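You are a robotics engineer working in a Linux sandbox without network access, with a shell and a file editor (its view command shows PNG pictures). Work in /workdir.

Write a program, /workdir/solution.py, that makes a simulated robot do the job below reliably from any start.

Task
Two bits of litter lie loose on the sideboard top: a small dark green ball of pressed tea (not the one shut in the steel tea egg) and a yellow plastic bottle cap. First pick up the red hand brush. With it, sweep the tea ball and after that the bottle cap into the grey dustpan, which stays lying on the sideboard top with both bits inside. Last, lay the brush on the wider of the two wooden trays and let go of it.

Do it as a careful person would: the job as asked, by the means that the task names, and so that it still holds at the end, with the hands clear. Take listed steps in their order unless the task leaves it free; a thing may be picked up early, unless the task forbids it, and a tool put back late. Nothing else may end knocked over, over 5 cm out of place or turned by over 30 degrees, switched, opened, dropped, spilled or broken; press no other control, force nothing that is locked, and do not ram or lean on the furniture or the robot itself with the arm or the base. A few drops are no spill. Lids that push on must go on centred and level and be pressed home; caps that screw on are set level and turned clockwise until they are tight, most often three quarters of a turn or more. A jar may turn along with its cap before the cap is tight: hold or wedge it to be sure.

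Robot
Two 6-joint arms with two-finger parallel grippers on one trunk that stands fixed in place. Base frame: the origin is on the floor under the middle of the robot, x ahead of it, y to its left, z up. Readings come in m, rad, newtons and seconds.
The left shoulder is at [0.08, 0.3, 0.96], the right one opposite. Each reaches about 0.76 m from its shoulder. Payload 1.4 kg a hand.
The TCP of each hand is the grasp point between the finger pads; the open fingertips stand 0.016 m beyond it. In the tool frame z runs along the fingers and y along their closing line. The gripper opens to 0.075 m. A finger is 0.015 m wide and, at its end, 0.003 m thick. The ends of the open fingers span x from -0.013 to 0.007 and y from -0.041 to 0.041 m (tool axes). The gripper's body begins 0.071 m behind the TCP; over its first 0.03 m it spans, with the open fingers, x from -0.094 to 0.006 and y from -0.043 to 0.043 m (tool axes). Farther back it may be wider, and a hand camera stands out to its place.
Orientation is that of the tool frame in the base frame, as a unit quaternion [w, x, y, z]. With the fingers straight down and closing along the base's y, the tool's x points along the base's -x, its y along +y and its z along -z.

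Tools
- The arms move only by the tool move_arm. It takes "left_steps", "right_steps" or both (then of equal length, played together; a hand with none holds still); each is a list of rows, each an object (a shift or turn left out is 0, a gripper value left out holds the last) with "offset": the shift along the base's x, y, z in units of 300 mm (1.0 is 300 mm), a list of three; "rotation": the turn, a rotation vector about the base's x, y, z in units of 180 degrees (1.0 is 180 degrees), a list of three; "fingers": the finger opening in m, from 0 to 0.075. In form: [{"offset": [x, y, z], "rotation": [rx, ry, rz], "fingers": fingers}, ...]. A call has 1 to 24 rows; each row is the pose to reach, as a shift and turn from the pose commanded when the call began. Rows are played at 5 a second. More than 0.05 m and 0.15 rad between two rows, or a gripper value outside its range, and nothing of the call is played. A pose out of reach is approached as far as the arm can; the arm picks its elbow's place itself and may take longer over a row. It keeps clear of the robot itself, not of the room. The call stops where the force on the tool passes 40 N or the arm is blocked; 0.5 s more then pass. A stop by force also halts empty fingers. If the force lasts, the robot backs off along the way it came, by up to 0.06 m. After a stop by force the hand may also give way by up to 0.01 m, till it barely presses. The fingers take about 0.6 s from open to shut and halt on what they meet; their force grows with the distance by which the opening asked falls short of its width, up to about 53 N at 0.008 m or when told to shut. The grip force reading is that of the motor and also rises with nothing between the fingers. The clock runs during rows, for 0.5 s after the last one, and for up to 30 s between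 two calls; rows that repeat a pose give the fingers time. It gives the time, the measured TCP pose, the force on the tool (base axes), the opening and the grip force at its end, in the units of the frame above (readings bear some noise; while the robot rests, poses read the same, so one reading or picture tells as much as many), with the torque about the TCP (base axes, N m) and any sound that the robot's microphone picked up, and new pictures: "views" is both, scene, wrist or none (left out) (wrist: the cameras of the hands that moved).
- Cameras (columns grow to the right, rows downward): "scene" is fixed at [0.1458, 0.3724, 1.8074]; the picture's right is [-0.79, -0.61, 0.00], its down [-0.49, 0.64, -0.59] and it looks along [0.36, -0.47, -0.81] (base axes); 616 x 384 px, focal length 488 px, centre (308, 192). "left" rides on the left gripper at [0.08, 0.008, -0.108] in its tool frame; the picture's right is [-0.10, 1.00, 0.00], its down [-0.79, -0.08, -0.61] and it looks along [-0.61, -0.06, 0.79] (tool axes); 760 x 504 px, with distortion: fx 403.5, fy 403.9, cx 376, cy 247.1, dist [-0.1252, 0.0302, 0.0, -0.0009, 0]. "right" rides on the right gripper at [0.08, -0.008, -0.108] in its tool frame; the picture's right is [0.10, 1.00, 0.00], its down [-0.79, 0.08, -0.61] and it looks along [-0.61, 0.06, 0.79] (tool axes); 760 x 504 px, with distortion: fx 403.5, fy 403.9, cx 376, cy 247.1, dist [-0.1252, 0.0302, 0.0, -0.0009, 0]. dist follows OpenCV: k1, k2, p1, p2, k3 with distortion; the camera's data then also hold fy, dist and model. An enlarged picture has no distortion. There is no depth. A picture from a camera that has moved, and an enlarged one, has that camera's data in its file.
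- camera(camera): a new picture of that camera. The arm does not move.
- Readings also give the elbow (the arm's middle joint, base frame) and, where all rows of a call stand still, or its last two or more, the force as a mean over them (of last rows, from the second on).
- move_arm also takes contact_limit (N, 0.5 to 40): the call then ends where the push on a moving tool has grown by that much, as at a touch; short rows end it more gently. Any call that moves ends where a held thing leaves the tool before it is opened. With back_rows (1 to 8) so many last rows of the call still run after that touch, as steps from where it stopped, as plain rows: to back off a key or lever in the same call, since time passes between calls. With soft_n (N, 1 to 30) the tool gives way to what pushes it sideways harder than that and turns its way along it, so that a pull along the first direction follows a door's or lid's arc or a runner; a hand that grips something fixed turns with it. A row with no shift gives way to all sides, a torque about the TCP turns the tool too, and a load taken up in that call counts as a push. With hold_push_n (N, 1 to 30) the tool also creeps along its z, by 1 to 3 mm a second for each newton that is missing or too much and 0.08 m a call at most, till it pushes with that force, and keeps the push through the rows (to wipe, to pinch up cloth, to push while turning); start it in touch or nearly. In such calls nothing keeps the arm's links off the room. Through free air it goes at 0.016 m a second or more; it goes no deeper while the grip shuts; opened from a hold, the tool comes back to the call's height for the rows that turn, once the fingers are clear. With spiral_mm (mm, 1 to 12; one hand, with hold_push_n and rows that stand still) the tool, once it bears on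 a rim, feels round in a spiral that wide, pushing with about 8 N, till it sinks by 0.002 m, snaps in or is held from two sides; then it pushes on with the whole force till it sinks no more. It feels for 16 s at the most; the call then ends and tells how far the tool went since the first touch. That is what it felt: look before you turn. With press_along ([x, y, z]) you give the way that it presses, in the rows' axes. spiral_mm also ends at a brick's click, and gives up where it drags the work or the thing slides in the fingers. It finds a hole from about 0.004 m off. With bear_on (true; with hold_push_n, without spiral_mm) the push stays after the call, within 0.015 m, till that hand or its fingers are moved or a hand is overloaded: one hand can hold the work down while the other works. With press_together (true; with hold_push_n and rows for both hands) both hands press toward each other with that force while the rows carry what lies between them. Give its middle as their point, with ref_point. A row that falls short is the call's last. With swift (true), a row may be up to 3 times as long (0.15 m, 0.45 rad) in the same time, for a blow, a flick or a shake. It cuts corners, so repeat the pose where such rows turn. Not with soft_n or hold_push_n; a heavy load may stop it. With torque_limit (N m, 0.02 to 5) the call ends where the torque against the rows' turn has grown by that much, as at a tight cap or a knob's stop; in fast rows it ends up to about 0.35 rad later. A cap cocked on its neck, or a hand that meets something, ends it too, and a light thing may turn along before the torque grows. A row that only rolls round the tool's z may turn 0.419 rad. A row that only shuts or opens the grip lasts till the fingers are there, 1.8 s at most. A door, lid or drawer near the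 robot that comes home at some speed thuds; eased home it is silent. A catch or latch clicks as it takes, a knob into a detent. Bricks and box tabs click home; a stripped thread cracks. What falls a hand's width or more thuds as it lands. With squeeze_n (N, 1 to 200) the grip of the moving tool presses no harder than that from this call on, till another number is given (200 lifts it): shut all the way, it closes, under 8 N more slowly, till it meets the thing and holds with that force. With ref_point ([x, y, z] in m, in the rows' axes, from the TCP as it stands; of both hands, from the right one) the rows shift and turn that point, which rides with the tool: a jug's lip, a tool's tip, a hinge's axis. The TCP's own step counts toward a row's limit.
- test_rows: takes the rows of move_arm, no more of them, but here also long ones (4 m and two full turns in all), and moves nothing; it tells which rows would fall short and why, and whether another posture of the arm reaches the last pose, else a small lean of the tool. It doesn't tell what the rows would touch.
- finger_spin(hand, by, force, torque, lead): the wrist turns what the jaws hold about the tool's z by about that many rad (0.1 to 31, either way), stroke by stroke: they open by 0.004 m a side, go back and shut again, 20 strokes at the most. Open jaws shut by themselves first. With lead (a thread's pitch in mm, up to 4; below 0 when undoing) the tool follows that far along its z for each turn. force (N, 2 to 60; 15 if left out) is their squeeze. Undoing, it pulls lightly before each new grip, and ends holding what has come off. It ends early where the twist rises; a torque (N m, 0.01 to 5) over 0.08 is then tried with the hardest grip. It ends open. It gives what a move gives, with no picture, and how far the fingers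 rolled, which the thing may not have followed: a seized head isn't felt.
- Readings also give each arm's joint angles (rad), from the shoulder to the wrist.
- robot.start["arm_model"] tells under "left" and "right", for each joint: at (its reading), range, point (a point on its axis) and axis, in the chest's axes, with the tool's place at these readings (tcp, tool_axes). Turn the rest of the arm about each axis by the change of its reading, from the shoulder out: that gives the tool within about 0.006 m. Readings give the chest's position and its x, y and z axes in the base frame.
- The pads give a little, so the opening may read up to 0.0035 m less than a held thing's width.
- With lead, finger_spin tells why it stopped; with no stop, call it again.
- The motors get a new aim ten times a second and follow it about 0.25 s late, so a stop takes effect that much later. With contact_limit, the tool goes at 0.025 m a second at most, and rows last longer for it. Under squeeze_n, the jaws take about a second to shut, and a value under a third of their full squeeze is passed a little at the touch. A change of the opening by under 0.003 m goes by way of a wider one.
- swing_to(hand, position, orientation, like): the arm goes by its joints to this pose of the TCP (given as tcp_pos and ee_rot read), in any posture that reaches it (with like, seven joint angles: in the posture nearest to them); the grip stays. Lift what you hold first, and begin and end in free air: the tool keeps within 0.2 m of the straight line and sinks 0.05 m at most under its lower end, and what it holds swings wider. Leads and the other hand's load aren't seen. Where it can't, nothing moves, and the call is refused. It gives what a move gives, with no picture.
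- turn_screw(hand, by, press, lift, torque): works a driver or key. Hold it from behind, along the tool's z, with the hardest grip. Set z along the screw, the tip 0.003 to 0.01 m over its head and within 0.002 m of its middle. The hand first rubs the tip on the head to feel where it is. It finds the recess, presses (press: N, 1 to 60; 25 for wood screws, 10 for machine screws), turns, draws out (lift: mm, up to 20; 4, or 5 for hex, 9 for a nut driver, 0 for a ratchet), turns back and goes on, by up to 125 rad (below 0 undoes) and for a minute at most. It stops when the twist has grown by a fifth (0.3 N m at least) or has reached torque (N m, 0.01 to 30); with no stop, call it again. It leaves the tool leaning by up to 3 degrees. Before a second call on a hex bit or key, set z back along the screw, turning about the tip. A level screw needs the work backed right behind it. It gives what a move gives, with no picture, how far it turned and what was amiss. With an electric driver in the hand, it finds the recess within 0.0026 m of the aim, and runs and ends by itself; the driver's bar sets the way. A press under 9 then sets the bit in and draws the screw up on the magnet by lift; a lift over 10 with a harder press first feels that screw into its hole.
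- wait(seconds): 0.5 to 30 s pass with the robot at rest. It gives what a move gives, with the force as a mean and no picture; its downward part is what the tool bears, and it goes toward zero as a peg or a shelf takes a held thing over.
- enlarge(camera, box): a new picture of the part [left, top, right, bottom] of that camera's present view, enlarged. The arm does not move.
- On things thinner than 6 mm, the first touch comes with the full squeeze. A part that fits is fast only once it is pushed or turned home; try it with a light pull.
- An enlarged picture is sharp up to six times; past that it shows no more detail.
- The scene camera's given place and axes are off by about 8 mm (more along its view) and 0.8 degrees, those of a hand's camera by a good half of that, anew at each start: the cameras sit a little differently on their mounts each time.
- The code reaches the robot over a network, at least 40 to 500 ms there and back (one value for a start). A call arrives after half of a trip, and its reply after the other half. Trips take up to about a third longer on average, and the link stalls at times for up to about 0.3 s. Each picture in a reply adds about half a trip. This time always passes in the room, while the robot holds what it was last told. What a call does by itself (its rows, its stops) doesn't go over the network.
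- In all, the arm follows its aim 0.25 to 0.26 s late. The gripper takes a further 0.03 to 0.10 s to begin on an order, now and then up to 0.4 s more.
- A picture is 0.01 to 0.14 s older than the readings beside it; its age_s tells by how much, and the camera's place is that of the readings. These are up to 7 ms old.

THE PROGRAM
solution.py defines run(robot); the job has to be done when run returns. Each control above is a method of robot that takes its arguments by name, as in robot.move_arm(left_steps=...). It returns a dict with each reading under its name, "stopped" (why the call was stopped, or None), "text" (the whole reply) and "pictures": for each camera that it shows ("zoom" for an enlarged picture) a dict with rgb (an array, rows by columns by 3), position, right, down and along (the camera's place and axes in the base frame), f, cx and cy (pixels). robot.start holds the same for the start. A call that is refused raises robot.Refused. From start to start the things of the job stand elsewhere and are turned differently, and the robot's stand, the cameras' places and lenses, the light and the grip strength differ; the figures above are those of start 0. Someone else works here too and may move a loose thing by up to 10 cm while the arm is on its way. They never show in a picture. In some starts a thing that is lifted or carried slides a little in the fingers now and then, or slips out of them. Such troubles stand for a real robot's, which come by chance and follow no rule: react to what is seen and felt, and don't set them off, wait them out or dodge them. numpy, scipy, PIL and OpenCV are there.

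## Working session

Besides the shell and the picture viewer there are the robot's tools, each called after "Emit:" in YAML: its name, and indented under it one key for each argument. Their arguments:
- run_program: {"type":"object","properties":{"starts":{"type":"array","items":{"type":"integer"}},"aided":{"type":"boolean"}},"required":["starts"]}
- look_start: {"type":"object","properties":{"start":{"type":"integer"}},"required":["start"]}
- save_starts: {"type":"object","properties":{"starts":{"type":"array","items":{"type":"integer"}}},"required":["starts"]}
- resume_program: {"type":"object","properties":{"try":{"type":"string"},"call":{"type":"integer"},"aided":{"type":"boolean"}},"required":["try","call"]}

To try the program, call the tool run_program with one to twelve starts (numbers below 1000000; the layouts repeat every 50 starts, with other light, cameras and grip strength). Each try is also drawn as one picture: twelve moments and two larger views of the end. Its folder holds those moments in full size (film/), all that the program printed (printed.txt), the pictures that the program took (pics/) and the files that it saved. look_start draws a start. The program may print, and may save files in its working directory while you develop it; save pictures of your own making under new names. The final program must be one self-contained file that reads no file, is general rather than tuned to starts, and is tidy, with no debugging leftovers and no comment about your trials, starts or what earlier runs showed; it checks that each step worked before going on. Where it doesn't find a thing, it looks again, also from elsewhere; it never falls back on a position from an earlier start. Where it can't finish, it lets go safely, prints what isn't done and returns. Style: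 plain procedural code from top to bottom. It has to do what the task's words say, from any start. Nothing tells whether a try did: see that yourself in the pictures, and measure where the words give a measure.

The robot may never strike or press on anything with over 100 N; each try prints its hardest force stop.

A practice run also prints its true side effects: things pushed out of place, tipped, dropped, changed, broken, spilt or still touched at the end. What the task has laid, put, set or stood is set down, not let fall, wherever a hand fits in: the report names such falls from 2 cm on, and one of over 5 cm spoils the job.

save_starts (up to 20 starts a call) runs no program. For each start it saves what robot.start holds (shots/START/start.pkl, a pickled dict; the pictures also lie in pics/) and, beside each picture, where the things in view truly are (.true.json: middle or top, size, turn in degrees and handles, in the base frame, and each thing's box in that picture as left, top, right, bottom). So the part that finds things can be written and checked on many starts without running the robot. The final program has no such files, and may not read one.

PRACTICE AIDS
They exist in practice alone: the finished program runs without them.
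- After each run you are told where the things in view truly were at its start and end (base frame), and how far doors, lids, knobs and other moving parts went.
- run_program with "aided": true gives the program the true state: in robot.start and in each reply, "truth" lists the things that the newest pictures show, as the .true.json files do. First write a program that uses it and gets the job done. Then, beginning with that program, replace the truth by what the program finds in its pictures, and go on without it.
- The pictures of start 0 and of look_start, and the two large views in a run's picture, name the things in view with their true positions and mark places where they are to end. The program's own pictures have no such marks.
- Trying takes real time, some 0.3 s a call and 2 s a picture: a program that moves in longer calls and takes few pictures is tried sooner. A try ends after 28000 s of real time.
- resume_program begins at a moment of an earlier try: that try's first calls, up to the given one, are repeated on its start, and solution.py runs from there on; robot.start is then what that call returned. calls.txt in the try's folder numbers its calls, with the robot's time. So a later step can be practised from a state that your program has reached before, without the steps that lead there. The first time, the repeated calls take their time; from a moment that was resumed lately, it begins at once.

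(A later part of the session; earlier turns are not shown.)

```bash
cd /workdir && wc -l src/*.py && cat src/a_head.py src/b_geom.py src/c_vision.py
```

```text
   77 src/a_head.py
  247 src/b_geom.py
  188 src/c_vision.py
  113 src/d_motion.py
  108 src/e_survey.py
  198 src/f_plan.py
  117 src/g_brush.py
  103 src/h_pan.py
   48 src/i_run.py
 1199 total
"""Sweep the tea ball, then the bottle cap, into the dustpan; lay the brush on the wide tray.

The left hand works the brush while the right hand steadies the dustpan by its back wall.
The arms' readings are off, so arms and cameras are first calibrated against each other on
the leaf pattern of the sideboard top. Poses are 4 x 4 matrices in the base frame; a "place"
is (x, y, yaw) on the sideboard top. Lengths are in metres, angles in radians.
"""
import cv2
import numpy as np
from scipy.optimize import least_squares
from scipy.spatial.transform import Rotation

TOP = 0.85                      # height of the sideboard top

# The arms.
SIDE = {"left": 1, "right": -1}
UPPER_ARM, FOREARM, WRIST, ELBOW_BEND = 0.264, 0.2522, 0.074, 0.2405
WRIST_TO_TCP = np.array([0.044, 0, 0.1665])
JOINT_LOW = np.array([-2.5, -1.5, 0.56, -1.49, -1.49, -2.02])
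JOINT_HIGH = np.array([2.5, 2.0, 3.0, 1.49, 1.49, 2.02])
STIFFNESS = np.array([100, 100, 100, 13, 13, 13])               # N m / rad
FRICTION_LAG = np.array([0.004, 0.011, 0.011, 0.012, 0.006, 0.003])
SAG = np.array([0, 0.0006, 0.0003, 0.004, 0.003, 0])            # rad / N m, unseen by the motors
HAND_WEIGHT = 15.0

# Expected size of the errors: the scene camera's mount, then for each arm its joint offsets,
# the mount of its foot and the mount of its camera.
ARM_ERRORS = np.repeat([0.012, 0.05, 0.003, 0.003, 0.002, 0.005], 3)
ERRORS = np.r_[np.repeat([0.006, 0.01], 3), ARM_ERRORS, ARM_ERRORS]
ARM_PART = {"left": slice(6, 24), "right": slice(24, 42)}

# Where to look: circles (centre, radius) to enlarge, and hand poses (x, y, height, yaw, tilt, lean).
SCENE_CIRCLES = [((0.6, 0.22), 0.29), ((0.58, -0.3), 0.26), ((0.55, -0.02), 0.19)]
LOOKOUTS = {"right": [(0.44, -0.42, 0.15, 0.0, 0.3, 0.0), (0.42, -0.2, 0.15, 0.3, 0.0, 0.0),
                      (0.48, -0.1, 0.15, 1.3, 0.0, 0.0), (0.5, -0.05, 0.18, 0.5, 0.3, -0.3),
                      (0.42, -0.08, 0.14, 0.4, 0.45, 0.3), (0.45, -0.05, 0.15, -0.6, 0.0, 0.0)],
            "left": [(0.4, 0.25, 0.15, 0.0, 0.0, 0.0), (0.42, 0.0, 0.15, 0.3, 0.1, 0.0),
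                     (0.38, 0.02, 0.14, -0.1, 0.55, 0.0), (0.42, -0.08, 0.15, -0.3, 0.4, -0.3),
                     (0.45, 0.05, 0.15, -0.4, 0.2, 0.35), (0.5, 0.12, 0.15, -1.57, 0.3, 0.0),
                     (0.45, 0.28, 0.15, -1.4, 0.5, 0.0)]}
SECOND_LOOKOUTS = [(0.42, 0.1, -0.5), (0.4, -0.03, 0.1), (0.38, 0.3, 0.2), (0.45, 0.18, -1.3)]

# The brush, from the point of the top under its middle, with x toward its head. Its red parts
# are given by cross-sections (x, half width, bottom, top).
BRUSH_PARTS = [[(-0.0165, 0.0165, 0.045, 0.062), (0.107, 0.0166, 0.045, 0.062), (0.1375, 0.013, 0.047, 0.0603)],
               [(-0.1425, 0.0084, 0.0648, 0.0733), (-0.1325, 0.0101, 0.0605, 0.076), (-0.07, 0.0105, 0.0542, 0.0733),
                (0.005, 0.011, 0.051, 0.064)]]
HANDLE_HEIGHT = 0.063
BRUSH_WEIGHT = 2.2
BRISTLES = np.linspace([-0.006, 0, 0], [0.134, 0, 0], 9)
TUFT = 0.0304                   # width of each of the five tufts of bristles
SWEEP_GRIP = (-0.075, 0.0, 0.65)                # x on the handle, yaw and tilt of the hand

# The dustpan, from the middle of its lip's edge, with x out of its mouth.
PAN_LIP, PAN_DEPTH, PAN_HANDLE, PAN_HALF, PAN_HEIGHT = 0.047, 0.218, 0.343, 0.1235, 0.048
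PAN_YAWS = (0.7, 1.8)           # the ways its mouth may face for the left hand to sweep into it

TRAYS = {"wide tray": (0.15, 0.094), "narrow tray": (0.15, 0.07)}       # half length, half width
TRAY_RIM, TRAY_FLOOR = 0.018, 0.008
BIT_RADIUS = {"tea ball": 0.013, "bottle cap": 0.016}

# What each thing covers of the top, as rounded boxes (x from, x to, y from, y to, radius).
FOOTPRINTS = {"tea ball": [(0, 0, 0, 0, BIT_RADIUS["tea ball"])], "bottle cap": [(0, 0, 0, 0, BIT_RADIUS["bottle cap"])],
              "wide tray": [(-0.056, 0.056, 0, 0, 0.095)], "narrow tray": [(-0.08, 0.08, 0, 0, 0.072)],
              "dustpan": [(-PAN_DEPTH, 0, -PAN_HALF, PAN_HALF, 0), (-PAN_HANDLE, -PAN_DEPTH, 0, 0, 0.013)],
              "walls": [(-PAN_DEPTH, 0, y, y, 0) for y in (PAN_HALF, -PAN_HALF)]}

CARRY = 0.045                   # height of the bristles while the brush is carried
PUSH_GAP = 0.022                # from the brush's axis to the middle of the bit that it pushes
RUN_UP = 0.025                  # the brush comes down this far before it meets a bit
INSIDE = 0.075                  # a bit whose middle is this far past the lip's edge is in the dustpan
SKEW = {"tea ball": 0.45, "bottle cap": 0.08}   # how far from square a stroke may cross the lip

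# The bristles' height by how far they are past the lip's edge. The cap's rim catches on that edge,
# so for the cap they rise as they push, which rolls it over the edge.
LIP_WAYS = {"tea ball": ([-0.01, 0.045, 0.09], [0, 0.006, 0.004]),
            "bottle cap": ([-0.026, -0.008, 0, 0.015, 0.045, 0.09], [0, 0.012, 0.012, 0.004, 0.006, 0.004])}


class Trouble(Exception):
    """A step cannot be done."""


class Interrupted(Exception):
    """A move was stopped on its way."""


# ---------------------------------------------------------------- poses and arm geometry

def pose(shift=(0, 0, 0), turn=(0, 0, 0)):
    matrix = np.eye(4)
    matrix[:3, :3] = cv2.Rodrigues(np.array(turn, float))[0]
    matrix[:3, 3] = shift
    return matrix


def turn_of(matrix):
    return Rotation.from_matrix(matrix[:3, :3]).as_rotvec()


def on_top(place, height=0.0):
    """The pose of a place, or the poses of an array of places."""
    x, y, yaw = np.moveaxis(np.asarray(place, float), -1, 0)
    matrix = np.zeros(x.shape + (4, 4)) + np.eye(4)
    matrix[..., 0, 0] = matrix[..., 1, 1] = np.cos(yaw)
    matrix[..., 1, 0], matrix[..., 0, 1] = np.sin(yaw), -np.sin(yaw)
    matrix[..., 0, 3], matrix[..., 1, 3], matrix[..., 2, 3] = x, y, TOP + height
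    return matrix


def place_of(matrix):
    return np.stack([matrix[..., 0, 3], matrix[..., 1, 3], np.arctan2(matrix[..., 1, 0], matrix[..., 0, 0])], -1)


def apply(matrix, points):
    return np.atleast_2d(points) @ np.swapaxes(matrix[..., :3, :3], -1, -2) + matrix[..., None, :3, 3]


def seen_from(place, points):
    """Points (x, y) of the top in the axes of a place, or of each of an array of places."""
    place = np.asarray(place)[..., None, :]
    dx, dy = np.moveaxis(np.atleast_2d(points)[..., :2] - place[..., :2], -1, 0)
    cos, sin = np.cos(place[..., 2]), np.sin(place[..., 2])
    return cos * dx + sin * dy, cos * dy - sin * dx


def wrap(angle):
    return (angle + np.pi) % (2 * np.pi) - np.pi


def combinations(*values):
    return np.stack(np.meshgrid(*values, indexing="ij"), -1).reshape(-1, len(values))


def arm_frames(hand, joints):
    """The frames of the six joints and, last, of the TCP."""
    links = [([0.06, 0.3 * SIDE[hand], 0.96], [0, 0, joints[0]]),
             ([0.02, 0, 0], [0, joints[1], 0]),
             ([0, 0, UPPER_ARM], [0, joints[2] - ELBOW_BEND, 0]),
             ([0, 0, FOREARM], [0, joints[3] + ELBOW_BEND, 0]),
             ([0, 0, WRIST], [-joints[4], 0, 0]),
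             ([0, 0, 0], [0, 0, joints[5]]),
             (WRIST_TO_TCP, [0, 0, 0])]
    frames = [np.eye(4)]
    for shift, turn in links:
        frames.append(frames[-1] @ pose(shift, turn))
    return np.array(frames[1:])


def arm_joints(hand, tool):
    """The joint angles for a tool pose, or for an array of poses; out of reach the elbow is overstretched."""
    wrist = tool[..., :3, 3] - tool[..., :3, :3] @ WRIST_TO_TCP - [0.06, 0.3 * SIDE[hand], 0.96]
    yaw = np.arctan2(wrist[..., 1], wrist[..., 0])
    cos, sin = np.cos(yaw)[..., None], np.sin(yaw)[..., None]
    outward = cos * tool[..., 0, :3] + sin * tool[..., 1, :3]
    sideways = cos * tool[..., 1, :3] - sin * tool[..., 0, :3]
    pitch = np.arctan2(outward[..., 2], tool[..., 2, 2]) % (2 * np.pi)
    ahead = np.hypot(wrist[..., 0], wrist[..., 1]) - 0.02 - WRIST * np.sin(pitch)
    above = wrist[..., 2] - WRIST * np.cos(pitch)
    stretch = (ahead ** 2 + above ** 2 - UPPER_ARM ** 2 - FOREARM ** 2) / (2 * UPPER_ARM * FOREARM)
    bend = np.arccos(np.clip(stretch, -1, 1)) - np.maximum(stretch - 1, 0)
    shoulder = np.arctan2(ahead, above) - np.arctan2(FOREARM * np.sin(bend), UPPER_ARM + FOREARM * np.cos(bend))
    elbow = bend + ELBOW_BEND
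    return np.stack([yaw, shoulder, elbow, pitch - shoulder - elbow, np.arcsin(np.clip(sideways[..., 2], -1, 1)),
                     np.arctan2(sideways[..., 0], sideways[..., 1])], -1)


def torques(frames, point, force):
    """The joint torques made by a force (base axes) at a point given in the tool frame."""
    axes = np.array([frame[:3, axis] for frame, axis in zip(frames, (2, 1, 1, 1, 0, 2))])
    axes[4] *= -1
    return np.sum(np.cross(apply(frames[-1], point) - frames[:6, :3, 3], force) * axes, 1)


def sag(hand, joints):
    return SAG * torques(arm_frames(hand, joints), [-0.04, 0, -0.115], [0, 0, -HAND_WEIGHT])


def read_pose(reply, hand):
    turn = Rotation.from_quat(np.roll(reply[hand + "_ee_rot"], -1)).as_rotvec()
    return pose(reply[hand + "_tcp_pos"], turn)


def true_tool(errors, hand, sagged_joints):
    arm = errors[ARM_PART[hand]]
    foot = np.array([0.06, 0.3 * SIDE[hand], 0.9])
    return pose(foot + arm[6:9], arm[9:12]) @ pose(-foot) @ arm_frames(hand, sagged_joints + arm[:6])[-1]


def joints_for(errors, hand, tool):
    """The joint readings at which the tool truly has this pose, sag aside."""
    arm = errors[ARM_PART[hand]]
    foot = np.array([0.06, 0.3 * SIDE[hand], 0.9])
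    return arm_joints(hand, pose(foot, -arm[9:12]) @ pose(-foot - arm[6:9]) @ tool) - arm[:6]


def joint_room(errors, hand, tool):
    """How far the joints stay from their ends at a pose; below zero it is out of reach."""
    joints = joints_for(errors, hand, tool)
    return np.minimum(joints - JOINT_LOW, JOINT_HIGH - joints).min(-1)


def within_limits(joints):
    """The nearest joint angles inside the limits; a straight arm is drawn back along itself."""
    too_straight = max(0, JOINT_LOW[2] - joints[2])
    return np.clip(joints + too_straight * np.array([0, -0.5, 1, -0.5, 0, 0]), JOINT_LOW, JOINT_HIGH)


def hand_pose(point, yaw=0.0, tilt=0.0, lean=0.0):
    """Fingers down at a point, then tilted to point ahead, leant sideways and turned by yaw."""
    return pose(point, [0, 0, yaw]) @ pose(turn=[lean, 0, 0]) @ pose(turn=[0, np.pi - tilt, 0])


# ---------------------------------------------------------------- cameras and calibration

def make_view(reply, name, picture):
    """A picture with its lens and its camera's pose as read (of a hand camera: in the tool frame)."""
    camera = pose(picture["position"])
    axes = np.column_stack([picture["right"], picture["down"], picture["along"]])
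    camera[:3, :3] = Rotation.from_matrix(axes).as_matrix()
    view = {"name": name, "rgb": picture["rgb"], "mount": camera,
            "dist": np.array(picture.get("dist", np.zeros(5)), float),
            "lens": np.array([[picture["f"], 0, picture["cx"] - 0.5],
                              [0, picture.get("fy", picture["f"]), picture["cy"] - 0.5], [0, 0, 1]])}
    if name in SIDE:
        joints = arm_joints(name, read_pose(reply, name))
        view["mount"] = np.linalg.inv(arm_frames(name, joints)[-1]) @ camera
        view["joints"] = joints + sag(name, joints)
    return view


def true_camera(errors, view):
    if view["name"] == "scene":
        return view["mount"] @ pose(errors[:3], errors[3:6])
    arm = errors[ARM_PART[view["name"]]]
    return true_tool(errors, view["name"], view["joints"]) @ view["mount"] @ pose(arm[12:15], arm[15:18])


def project(view, camera, points):
    """The pixels of points; those far outside the field of view get a negative one."""
    local = (points - camera[:3, 3]) @ camera[:3, :3]
    flat = local[..., :2] / np.maximum(local[..., 2:], 1e-3)
    radius2 = np.sum(flat * flat, -1, keepdims=True)
    k1, k2, p1, p2, k3 = view["dist"]
    skew = np.array([p2, p1])
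    flat = flat * (1 + radius2 * (k1 + radius2 * (k2 + radius2 * k3)) + 2 * (flat @ skew)[..., None]) + radius2 * skew
    return np.where(radius2 < 2.5, flat * np.diag(view["lens"])[:2] + view["lens"][:2, 2], -100)


def sample(view, image, points, outside=0.0):
    """An image's values at a two-dimensional array of points."""
    pixels = project(view, view["camera"], points).astype(np.float32)
    return cv2.remap(image, pixels, None, cv2.INTER_LINEAR, borderValue=(outside,) * 3)


def top_grid(step, height=0.0, x=(0.3, 0.85), y=(-0.62, 0.46)):
    xs, ys = np.arange(*x, step), np.arange(*y, step)
    return combinations(xs, ys, [TOP + height]).reshape(len(xs), len(ys), 3)


def leaf_pattern(view, grid):
    """The top seen from above, as red over blue, in which the painted leaves stand out."""
    rgb = cv2.GaussianBlur(sample(view, view["rgb"].astype(np.float32), grid, np.nan), (0, 0), 1.0) + 6
    return np.log(rgb[..., 0] / rgb[..., 2])


def match_leaves(view, grid, mosaic, reach, half):
    """Points of the scene camera's mosaic and the pixels where a hand's picture shows the same."""
    pattern = leaf_pattern(view, grid)
    step, edge = grid[1, 0, 0] - grid[0, 0, 0], reach + half
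    found, expected = [], []
    for i in range(edge, grid.shape[0] - edge, 12):
        for j in range(edge, grid.shape[1] - edge, 12):
            patch = pattern[i - half:i + half + 1, j - half:j + half + 1]
            if not patch.std() > 0.15:
                continue
            fit = cv2.matchTemplate(mosaic[i - edge:i + edge + 1, j - edge:j + edge + 1], patch, cv2.TM_CCOEFF_NORMED)
            _, best, _, (b, a) = cv2.minMaxLoc(fit)
            if best < 0.85 or min(a, b) < 3 or max(a, b) > 2 * reach - 3:
                continue
            around = fit[a - 3:a + 4, b - 3:b + 4]
            if max(around[::6].max(), around[:, ::6].max()) > best - 0.05:
                continue
            before, after = around[[2, 3], [3, 2]], around[[4, 3], [3, 4]]
            peak = np.array([a, b]) - reach + 0.5 * (before - after) / (before + after - 2 * best - 1e-9)
            found.append(grid[i, j] + np.r_[peak * step, 0])
            expected.append(grid[i, j])
    return np.reshape(found, (-1, 3)), project(view, view["camera"], np.reshape(expected, (-1, 3)))


def register(view, grid, mosaic):
    """The matches between a hand's picture and the mosaic that agree on one camera pose, or None."""
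    view = dict(view)
    for reach, half in ((50, 20), (12, 14), (5, 12)):
        points, pixels = match_leaves(view, grid, mosaic, reach, half)
        if len(points) < 8:
            return None

        def misfit(change):
            camera = view["camera"] @ pose(change[:3], change[3:])
            return np.r_[(project(view, camera, points) - pixels).ravel(), change[:3] / 0.02, change[3:] / 0.1]

        fit = least_squares(misfit, np.zeros(6), loss="soft_l1", f_scale=2)
        fit = least_squares(misfit, fit.x, loss="cauchy", f_scale=1.5)
        view["camera"] = view["camera"] @ pose(fit.x[:3], fit.x[3:])
    good = np.flatnonzero(np.linalg.norm(fit.fun[:-6].reshape(-1, 2), axis=1) < 2)
    if len(good) < max(20, 0.7 * len(points)):
        return None
    good = good[np.linspace(0, len(good) - 1, 20).astype(int)]
    return points[good], pixels[good]


def fit_errors(errors, scene, matches):
    """The errors of arms and cameras under which all matched pictures agree on the top."""
    def misfit(scaled):
        eye = true_camera(scaled * ERRORS, scene)
        parts = [scaled]
        for view, points, pixels in matches:
            rays = apply(eye @ np.linalg.inv(scene["mount"]), points) - eye[:3, 3]
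            on_plane = eye[:3, 3] + rays * (TOP - eye[2, 3]) / rays[:, 2:]
            parts.append((project(view, true_camera(scaled * ERRORS, view), on_plane) - pixels).ravel() / 5)
        return np.concatenate(parts)

    return least_squares(misfit, errors / ERRORS, loss="soft_l1", f_scale=3, max_nfev=12).x * ERRORS


# ---------------------------------------------------------------- finding things in views

def ramp(values, zero, one):
    return np.clip((values - zero) / (one - zero), 0, 1)


def teal_of(views):
    """The colour that the top's paint has in one camera's views."""
    grid = top_grid(0.01, 0, (0.4, 0.72), (-0.1, 0.3))
    rgb = np.concatenate([sample(view, view["rgb"], grid).reshape(-1, 3) for view in views]).astype(np.float32)
    red, green, blue = rgb.T
    return np.median(rgb[(green > red) & (blue > 0.65 * green) & (green > 15)], axis=0)


def add_colours(view, teal):
    """Give a view one image for each thing, telling how like that thing each pixel is."""
    rgb = cv2.GaussianBlur(view["rgb"].astype(np.float32), (0, 0), 1.0)
    red, green, blue = np.moveaxis(np.log(rgb / teal + 0.05), -1, 0)
    redness, yellowness = red - green, green - blue
    view["brush"] = ramp(redness, 0.3, 0.6) * ramp(0.45 * redness - yellowness, 0.05, 0.25) * ramp(red, 0.1, 0.6)
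    view["dustpan"] = ramp(np.minimum(red, blue), 0.2, 1.0)
    view["tray"] = ramp(red, 0.3, 1.0) * ramp(yellowness, 0.6, 0.9) * ramp(redness, 0.45, 0.6)
    lit, shaded = ramp(green, 0.6, 0.9) * ramp(yellowness, 0.45, 0.75), ramp(yellowness + green - 2 * redness, 0.4, 0.8)
    view["bottle cap"] = np.maximum(lit, shaded * ramp(green, -0.3, 0)) * ramp(abs(redness - 0.4), 0.2, 0.14)
    view["tea ball"] = (ramp(abs(yellowness - redness - 0.38), 0.28, 0.12) * ramp(abs(redness - 0.12), 0.2, 0.1)
                        * ramp(abs(green - 0.3), 0.7, 0.3))
    view["wood"] = ramp(yellowness, 0.3, 0.7)


def find_bit(views, name, centre, reach, front_edge):
    """The place, within reach of a centre, of the spot of a bit's colour and size that the views show best."""
    grid = top_grid(0.002, 0.009, (front_edge - 0.04, front_edge + 0.44), (-0.6, 0.35))
    distance = 0.002 * np.hypot(*np.mgrid[-16:17, -16:17])
    core, ring = distance < 0.65 * BIT_RADIUS[name], abs(distance - 1.9 * BIT_RADIUS[name]) < 0.002
    kernel = (core / core.sum() - ring / ring.sum()).astype(np.float32)
    scores = np.array([cv2.filter2D(sample(view, view[name], grid), -1, kernel) for view in views])
    scores *= (np.linalg.norm(grid[..., :2] - centre[:2], axis=-1) < reach) & (abs(grid[..., 0] - front_edge - 0.2) < 0.195)
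    scores = np.maximum(scores, 0) ** 4
    total = scores.sum(0)
    DBG['s']=scores.max((1,2))**.25
    if total.max() < 0.55 ** 4:
        return None
    best = grid.reshape(-1, 3)[total.argmax()]
    steepness = [(view["camera"][2, 3] - TOP) / np.linalg.norm(view["camera"][:3, 3] - best) for view in views]
    weights = np.tensordot(np.power(steepness, 4), scores, 1) * (np.linalg.norm(grid - best, axis=-1) < 0.03)
    return np.r_[np.tensordot(weights, grid[..., :2], 2) / weights.sum(), 0]


def edges_along(corners, spacing=0.02):
    """Points along a line that has a thing on its left, and the ways out of the thing there."""
    points, ways = [], []
    for start, end in zip(np.array(corners[:-1]), np.array(corners[1:])):
        length = np.linalg.norm((end - start)[:2])
        count = int(length / spacing) + 1
        points += [start + (end - start) * (k + 0.5) / count for k in range(count)]
        ways += [np.cross(end - start, [0, 0, 1]) / length] * count
    return np.stack([points, ways], 1)


def tray_outline(name, count=32):
    angles = np.linspace(0, 2 * np.pi, count + 1)
    circle = np.c_[np.cos(angles), np.sin(angles)]
    return np.c_[np.sign(circle) * abs(circle) ** 0.7 * TRAYS[name], np.full(count + 1, TRAY_RIM)]


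def edges_of(name):
    if name in TRAYS:
        return edges_along(tray_outline(name), 0.1)
    if name == "brush":
        half = [(-0.142, 0.012, 0.067), (-0.025, 0.012, 0.059), (-0.015, 0.019, 0.053), (0.138, 0.018, 0.053)]
        return edges_along(half[:1] + [(x, -y, z) for x, y, z in half] + half[::-1])
    half = [(-PAN_HANDLE, 0.013, 0.054), (-PAN_DEPTH, 0.013, 0.048), (-PAN_DEPTH, PAN_HALF, PAN_HEIGHT),
            (-0.165, PAN_HALF, PAN_HEIGHT), (-PAN_LIP, PAN_HALF, 0.018)]
    return np.concatenate([edges_along([(x, -y, z) for x, y, z in half], 0.03), edges_along(half[::-1], 0.03),
                           edges_along([(-PAN_LIP, -0.11, 0.007), (-PAN_LIP, 0.11, 0.007)], 0.016)])


def edge_contrast(views, name, places, gap):
    """For each place and view, how much more the inside of a thing's outline is like it than the outside."""
    edges = edges_of(name)
    pairs = np.concatenate([edges[:, 0] - gap * edges[:, 1], edges[:, 0] + gap * edges[:, 1]])
    points = apply(on_top(places), pairs)
    colour = "tray" if name in TRAYS else name
    signs = np.repeat([1, -1], len(edges)) / len(edges)
    return np.array([sample(view, view[colour], points) @ signs for view in views]).T


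def find_outline(views, name, centre, nearest, farthest):
    """The place, so far from a centre, where the outline of the brush, the dustpan or a tray fits best."""
    edges, step = edges_of(name), 0.005
    grid = top_grid(step, edges[:, 0, 2].mean(), (0.15, 1.1), (-0.75, 0.65))
    colour = "tray" if name in TRAYS else name
    above = np.sqrt(np.sum([sample(view, view[colour], grid) ** 2 for view in views], axis=0))
    distance = np.linalg.norm(grid[..., :2] - centre[:2], axis=-1)
    allowed, guesses = (nearest <= distance) & (distance <= farthest), []
    for yaw in np.arange(-np.pi, np.pi, 0.1):
        kernel = np.zeros((161, 161), np.float32)
        for sign in (1, -1):
            cells = apply(on_top([0, 0, yaw]), edges[:, 0] - sign * 0.012 * edges[:, 1]) / step + 80.5
            np.add.at(kernel, tuple(cells[:, :2].astype(int).T), sign)
        scores = cv2.filter2D(cv2.blur(above, (3, 3)), -1, kernel, borderType=cv2.BORDER_CONSTANT)
        guesses.append(np.r_[grid[allowed][np.argmax(scores[allowed]), :2], yaw])
    places = np.array(guesses)
    for gap, kept in ((0.016, 64), (0.012, 16), (0.008, 8), (0.005, 2), (0.003, 1), (0.002, 1)):
        steps = combinations(*[np.linspace(-gap, gap, 5)] * 3) * [1, 1, 5]
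        places = (places[:kept, None] + steps).reshape(-1, 3)
        scores = edge_contrast(views, name, places, max(gap, 0.003))
        places = places[np.argsort(-np.sum(scores * abs(scores), 1))]
    DBG['s']=edge_contrast(views, name, places[:1], 0.006)[0]
    return places[0] if edge_contrast(views, name, places[:1], 0.006).max() > 0.25 else None


def brush_corners():
    """The corners of each red part, with its long edges bevelled."""
    return [np.array([(x, side * y, z) for x, half, low, high in part for side in (1, -1)
                      for y, z in ((half - 0.004, low), (half, low + 0.004), (half, high - 0.004), (half - 0.004, high))])
            for part in BRUSH_PARTS]


def outside(pixels, corners):
    """How far pixels lie outside the convex hull of some corners."""
    hull = corners[cv2.convexHull(corners.astype(np.float32), returnPoints=False)[:, 0]]
    sides = np.roll(hull, -1, 0) - hull
    normals = sides[:, ::-1] * [1, -1] / (np.linalg.norm(sides, axis=1, keepdims=True) + 1e-9)
    return np.max(pixels @ normals.T - np.sum(hull * normals, 1), axis=1)


def red_outline(view, brush):
    """Pixels on the outline of the red near a guess of the brush, but not in the bays that gloss makes."""
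    box = combinations(np.linspace(-0.16, 0.16, 17), [-0.035, 0.035], [0.015, 0.105])
    corners = project(view, view["camera"], apply(brush, box))
    near = np.zeros(view["brush"].shape, np.uint8)
    if np.any(corners != -100):
        cv2.fillConvexPoly(near, cv2.convexHull(corners[corners[:, 0] != -100].astype(np.int32)), 1)
    red = cv2.morphologyEx(near * (view["brush"] > 0.5), cv2.MORPH_OPEN, np.ones((3, 3)))
    lines = [line[:, 0] for line in cv2.findContours(red, cv2.RETR_EXTERNAL, cv2.CHAIN_APPROX_NONE)[0] if cv2.contourArea(line) > 150]
    if not lines:
        return []
    pixels = np.concatenate(lines)
    pixels = pixels[(outside(pixels, pixels) > -6) & np.all((pixels > 0) & (pixels + 1 < red.shape[::-1]), axis=1)]
    return pixels[::len(pixels) // 150 + 1]


def fit_brush(views, brush, doubt, pivot=(0, 0, HANDLE_HEIGHT), pitches=(0,)):
    """Fit a guess of the brush's pose to its red outline, beginning at each of some pitches; doubt is the likely
    shift and turn about a point of the handle. Returns the pose and how many pixels agree with it."""
    head, handle = brush_corners()
    outlines = [(view, pixels) for view in views if len(pixels := red_outline(view, brush))]

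    def moved(change):
        return brush @ pose(pivot + change[:3] * doubt[:3], change[3:6] * doubt[3:]) @ pose(np.negative(pivot))

    def misfit(change):
        guess, misses = moved(change), [4 * change]
        for (view, pixels), shift in zip(outlines, change[6:].reshape(-1, 2)):
            distances = np.linalg.norm(apply(brush, [[0.1, 0, 0.06], [-0.13, 0, 0.06]]) - view["camera"][:3, 3], axis=1)
            off_head, off_handle = (outside(pixels + 0.002 * view["lens"][0, 0] * shift,
                                            project(view, view["camera"], apply(guess, part))) for part in (head, handle))
            blur = 1 + 0.0006 * view["lens"][0, 0] / np.interp(off_head - off_handle, [-5, 5], distances)
            miss = np.minimum(off_head, off_handle) / blur
            misses.append(np.where(miss > 0, 1.5, -1) * np.sqrt(np.log1p(miss ** 2)))
        return np.concatenate(misses)

    count = 6 + 2 * len(outlines)
    fits = [least_squares(misfit, np.eye(count)[4] * pitch / doubt[4], max_nfev=20) for pitch in pitches]
    fit = min(fits, key=lambda fit: fit.cost)
    return moved(fit.x), np.sum(abs(fit.fun[count:]) < 0.8)


def find_brush(views, centre, reach):
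    """The pose of the brush as it stands on its bristles."""
    place = find_outline(views, "brush", centre, 0, reach)
    if place is None:
        return None
    views = [views[best] for best in np.argsort(-edge_contrast(views, "brush", place[None], 0.006)[0])[:3]]
    doubt = np.array([0.02, 0.02, 0.001, 0.005, 0.005, 0.1])
    brush, agreeing = max((fit_brush(views, on_top(place + [0, 0, flip]), doubt) for flip in (0, np.pi)), key=lambda fit: fit[1])
    return brush if agreeing > 60 else None


def find_front_edge(views):
    """The x at which the top's wooden front rim begins."""
    grid = top_grid(0.002, 0, (0.2, 0.6), (-0.3, 0.3))
    wood = np.sum([np.median(sample(view, view["wood"], grid), axis=1) for view in views], axis=0)
    return grid[np.argmax(np.correlate(wood, [-1] * 5 + [1] * 10 + [-1] * 5)) + 5, 0, 0]
DBG={}
```

```bash
cd /workdir && cat src/d_motion.py src/e_survey.py
```

```text
# ---------------------------------------------------------------- moving

def joints_now(job, hand):
    return arm_joints(hand, read_pose(job["reply"], hand))


def tool_now(job, hand):
    joints = joints_now(job, hand)
    return true_tool(job["errors"], hand, joints + sag(hand, joints))


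def joints_wanted(job, hand, tool):
    joints = joints_for(job["errors"], hand, tool)
    return within_limits(joints - sag(hand, joints))


def take_stock(job, hand):
    """Make the commanded pose a known one, by commanding the pose that the arm has."""
    joints = within_limits(joints_now(job, hand))
    tool = arm_frames(hand, joints)[-1]
    quaternion = np.roll(Rotation.from_matrix(tool[:3, :3]).as_quat(), 1)
    try:
        job["reply"] = job["robot"].swing_to(hand=hand, position=tool[:3, 3].tolist(), orientation=quaternion.tolist())
    except job["robot"].Refused as refusal:
        print("Going on from the readings:", refusal)
    job["command"][hand], job["aim"][hand] = joints, tool_now(job, hand)


def play(job, hand, commands, fingers=None, **options):
    """Command a series of joint angles."""
    fine = [job["command"][hand]]
    for command in map(within_limits, commands):
        change = np.linalg.inv(arm_frames(hand, fine[-1])[-1]) @ arm_frames(hand, command)[-1]
        count = int(max(np.linalg.norm(change[:3, 3]) / 0.04, np.linalg.norm(turn_of(change)) / 0.12))
        fine += list(np.linspace(fine[-1], command, count + 2)[1:])
    for first in range(1, len(fine), 24):
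        start = arm_frames(hand, job["command"][hand])[-1]
        rows = []
        for command in fine[first:first + 24]:
            tool = arm_frames(hand, command)[-1]
            rows.append({"offset": ((tool[:3, 3] - start[:3, 3]) / 0.3).tolist(),
                         "rotation": (turn_of(tool @ np.linalg.inv(start)) / np.pi).tolist()})
        if fingers is not None:
            rows[0]["fingers"] = fingers
        reply = job["robot"].move_arm(**{hand + "_steps": rows}, **options)
        job["reply"], job["command"][hand] = reply, command
        if reply["stopped"] or "out of reach" in reply["text"]:
            take_stock(job, hand)
            raise Interrupted(reply["stopped"] or "a pose was out of reach")


def follow(job, hand, tools, fingers=None, trim=0.0):
    """Take the tool through true poses, leading the soft joints by their friction and their loads."""
    before, lag, commands = joints_wanted(job, hand, job["aim"][hand]), job["lag"][hand], []
    for tool in tools:
        joints = joints_wanted(job, hand, tool)
        lag = np.clip(lag + 4 * (joints - before), -FRICTION_LAG, FRICTION_LAG)
        load = sum(torques(arm_frames(hand, joints), point, force) for point, force in job["efforts"][hand])
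        commands.append(joints + lag + load / STIFFNESS + trim)
        before = joints
    job["aim"][hand], job["lag"][hand] = tools[-1], lag
    play(job, hand, commands, fingers)


def between(start, end, step, pivot=(0, 0, 0)):
    """Poses from start to end, turning by yaw, lean and tilt while a point of the tool frame goes straight."""
    ends = []
    for tool in (start, end):
        yaw, lean, pitch = Rotation.from_matrix(tool[:3, :3]).as_euler("ZXY")
        ends.append(np.r_[apply(tool, pivot)[0], yaw, wrap(np.pi - pitch), lean])
    way = ends[1] - ends[0]
    count = int(max(np.linalg.norm(way[:3]), 0.3 * np.linalg.norm(way[3:])) / step)
    return [hand_pose(values[:3], *values[3:]) @ pose(np.negative(pivot)) for values in np.linspace(*ends, count + 2)[1:]]


def glide(job, hand, tool, step=0.03, fingers=None):
    follow(job, hand, between(job["aim"][hand], tool, step), fingers)


def hop(job, hand, tool, fingers=None):
    """Go to a pose, first rising to its height."""
    above = raised(job["aim"][hand], max(0, tool[2, 3] - job["aim"][hand][2, 3]))
    follow(job, hand, between(job["aim"][hand], above, 0.02) + between(above, tool, 0.03), fingers)


def rest(job, hand, rows=2, fingers=None, **options):
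    play(job, hand, [job["command"][hand]] * rows, fingers, **options)


def settle(job, hand):
    """Nudge the joints until their readings show the free tool at its aim."""
    wanted = joints_wanted(job, hand, job["aim"][hand])
    for _ in range(3):
        joints = joints_now(job, hand)
        miss = np.linalg.inv(arm_frames(hand, wanted)[-1]) @ arm_frames(hand, joints)[-1]
        if np.linalg.norm(miss[:3, 3]) < 0.003 and np.linalg.norm(turn_of(miss)) < 0.015:
            return
        play(job, hand, [job["command"][hand] + wanted - joints] * 2)


def raised(tool, height):
    return pose([0, 0, height]) @ tool


def creep(job, hand, tools):
    """Go through poses one by one, making up at each for what the joints missed at the last."""
    trim = np.zeros(6)
    for tool in tools:
        trim += 0.7 * (joints_wanted(job, hand, job["aim"][hand]) - joints_now(job, hand))
        trim = np.clip(trim, -3 / STIFFNESS, 3 / STIFFNESS)
        follow(job, hand, [tool], trim=trim)


# ---------------------------------------------------------------- looking

def photo(job, name, centre=None, radius=None):
    """A new view; the scene camera's can be enlarged to a circle on the top."""
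    if centre is None:
        picture = job["robot"].camera(camera=name)["pictures"][name]
    else:
        angles = np.arange(12) * np.pi / 6
        ring = np.c_[centre[0] + radius * np.cos(angles), centre[1] + radius * np.sin(angles), [TOP, TOP + 0.06] * 6]
        size = np.array(job["scene"]["rgb"].shape[1::-1])
        pixels = np.clip(project(job["scene"], job["scene"]["camera"], ring), 0, size)
        span = size * max(1 / 6, np.max(np.ptp(pixels, axis=0) / size))
        corner = np.clip((pixels.min(0) + pixels.max(0) - span) / 2, 0, size - span)
        box = np.r_[corner, corner + span].round().astype(int).tolist()
        picture = job["robot"].enlarge(camera=name, box=box)["pictures"]["zoom"]
    view = make_view(job["reply"], name, picture)
    view["camera"] = true_camera(job["errors"], view)
    if "teal" in job:
        add_colours(view, job["teal"][name])
    return view


def park(job, hand):
    hop(job, hand, hand_pose([0.2, 0.53 * SIDE[hand], TOP + 0.15], 0.95 * SIDE[hand]))


def calibrate(job):
    """Match the hands' pictures of the top to the scene camera's. Returns all the views taken."""
    for hand in SIDE:
        park(job, hand)
        take_stock(job, hand)
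    job["scene"] = photo(job, "scene")
    views = [job["scene"]] + [photo(job, "scene", *circle) for circle in SCENE_CIRCLES]
    grid = top_grid(0.001)
    mosaic = np.zeros(grid.shape[:2], np.float32)
    for view in views:
        pattern = leaf_pattern(view, grid)
        mosaic = np.where(np.isnan(pattern), mosaic, pattern)
    matches = []
    for hand in ("right", "left"):
        for x, y, height, *angles in LOOKOUTS[hand]:
            glide(job, hand, hand_pose([x, y, TOP + height], *angles))
            rest(job, hand, 1)
            views.append(photo(job, hand))
            match = register(views[-1], grid, mosaic)
            if match:
                matches.append((views[-1], *match))
        park(job, hand)
    job["errors"] = fit_errors(job["errors"], job["scene"], matches)
    for view in views:
        view["camera"] = true_camera(job["errors"], view)
    job["teal"] = {name: teal_of([view for view in views if view["name"] == name]) for name in ("scene", *SIDE)}
    for view in views:
        add_colours(view, job["teal"][view["name"]])
    for hand in SIDE:
        job["aim"][hand] = tool_now(job, hand)
    return views[1:]


def spot(job, views, name, reach):
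    """Note where the views show a thing, within reach of its last place; False if they do not."""
    last = job["places"].get(name, np.array([0.55, 0, 0]))
    if name in BIT_RADIUS:
        place = find_bit(views, name, last, reach, job["front edge"])
    elif name == "brush":
        brush = find_brush(views, last, reach)
        place = None if brush is None else place_of(brush)
        job["brush"] = job.get("brush") if brush is None else brush
    elif name == "narrow tray" and name not in job["places"]:
        place = find_outline(views, name, job["places"]["wide tray"], 0.16, 0.7)
    else:
        place = find_outline(views, name, last, 0, reach)
    if place is not None:
        job["places"][name] = place
    return place is not None


def views_of(job, centre, radius):
    return [photo(job, "scene", centre, radius), photo(job, "left"), photo(job, "right")]


def look(job, *names):
    """Find things anew; for those that do not show, take the left hand elsewhere and look again."""
    for count, lookout in enumerate([None] + SECOND_LOOKOUTS):
        if lookout:
            x, y, yaw = lookout
            hop(job, "left", on_top([x, y, yaw], 0.08) @ (handle_grip(0, 0, 0.4) if job["grip"] is None else job["grip"]))
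        middles = [apply(on_top(job["places"].get(name, (0.55, 0, 0))), [-0.14 * (name == "dustpan"), 0, 0])[0] for name in names]
        centre = np.mean(middles, axis=0)
        radius = max(np.linalg.norm(middle - centre) + (0.14 if name in BIT_RADIUS else 0.25) for name, middle in zip(names, middles))
        views = views_of(job, centre, radius + 0.04 * count)
        names = [name for name in names if not spot(job, views, name, 0.15 * (count + 1) if name in job["places"] else 0.55)]
        if not names:
            return
    raise Trouble("cannot find the " + " or the ".join(names))


def survey(job):
    """Calibrate and find all the things of the job."""
    views = calibrate(job)
    job["front edge"] = find_front_edge(views)
    missing = [name for name in ("brush", "dustpan", "wide tray", *BIT_RADIUS) if not spot(job, views, name, 0.55)]
    if missing:
        look(job, *missing)
    spot(job, views, "narrow tray", 0.7)
    return True
```

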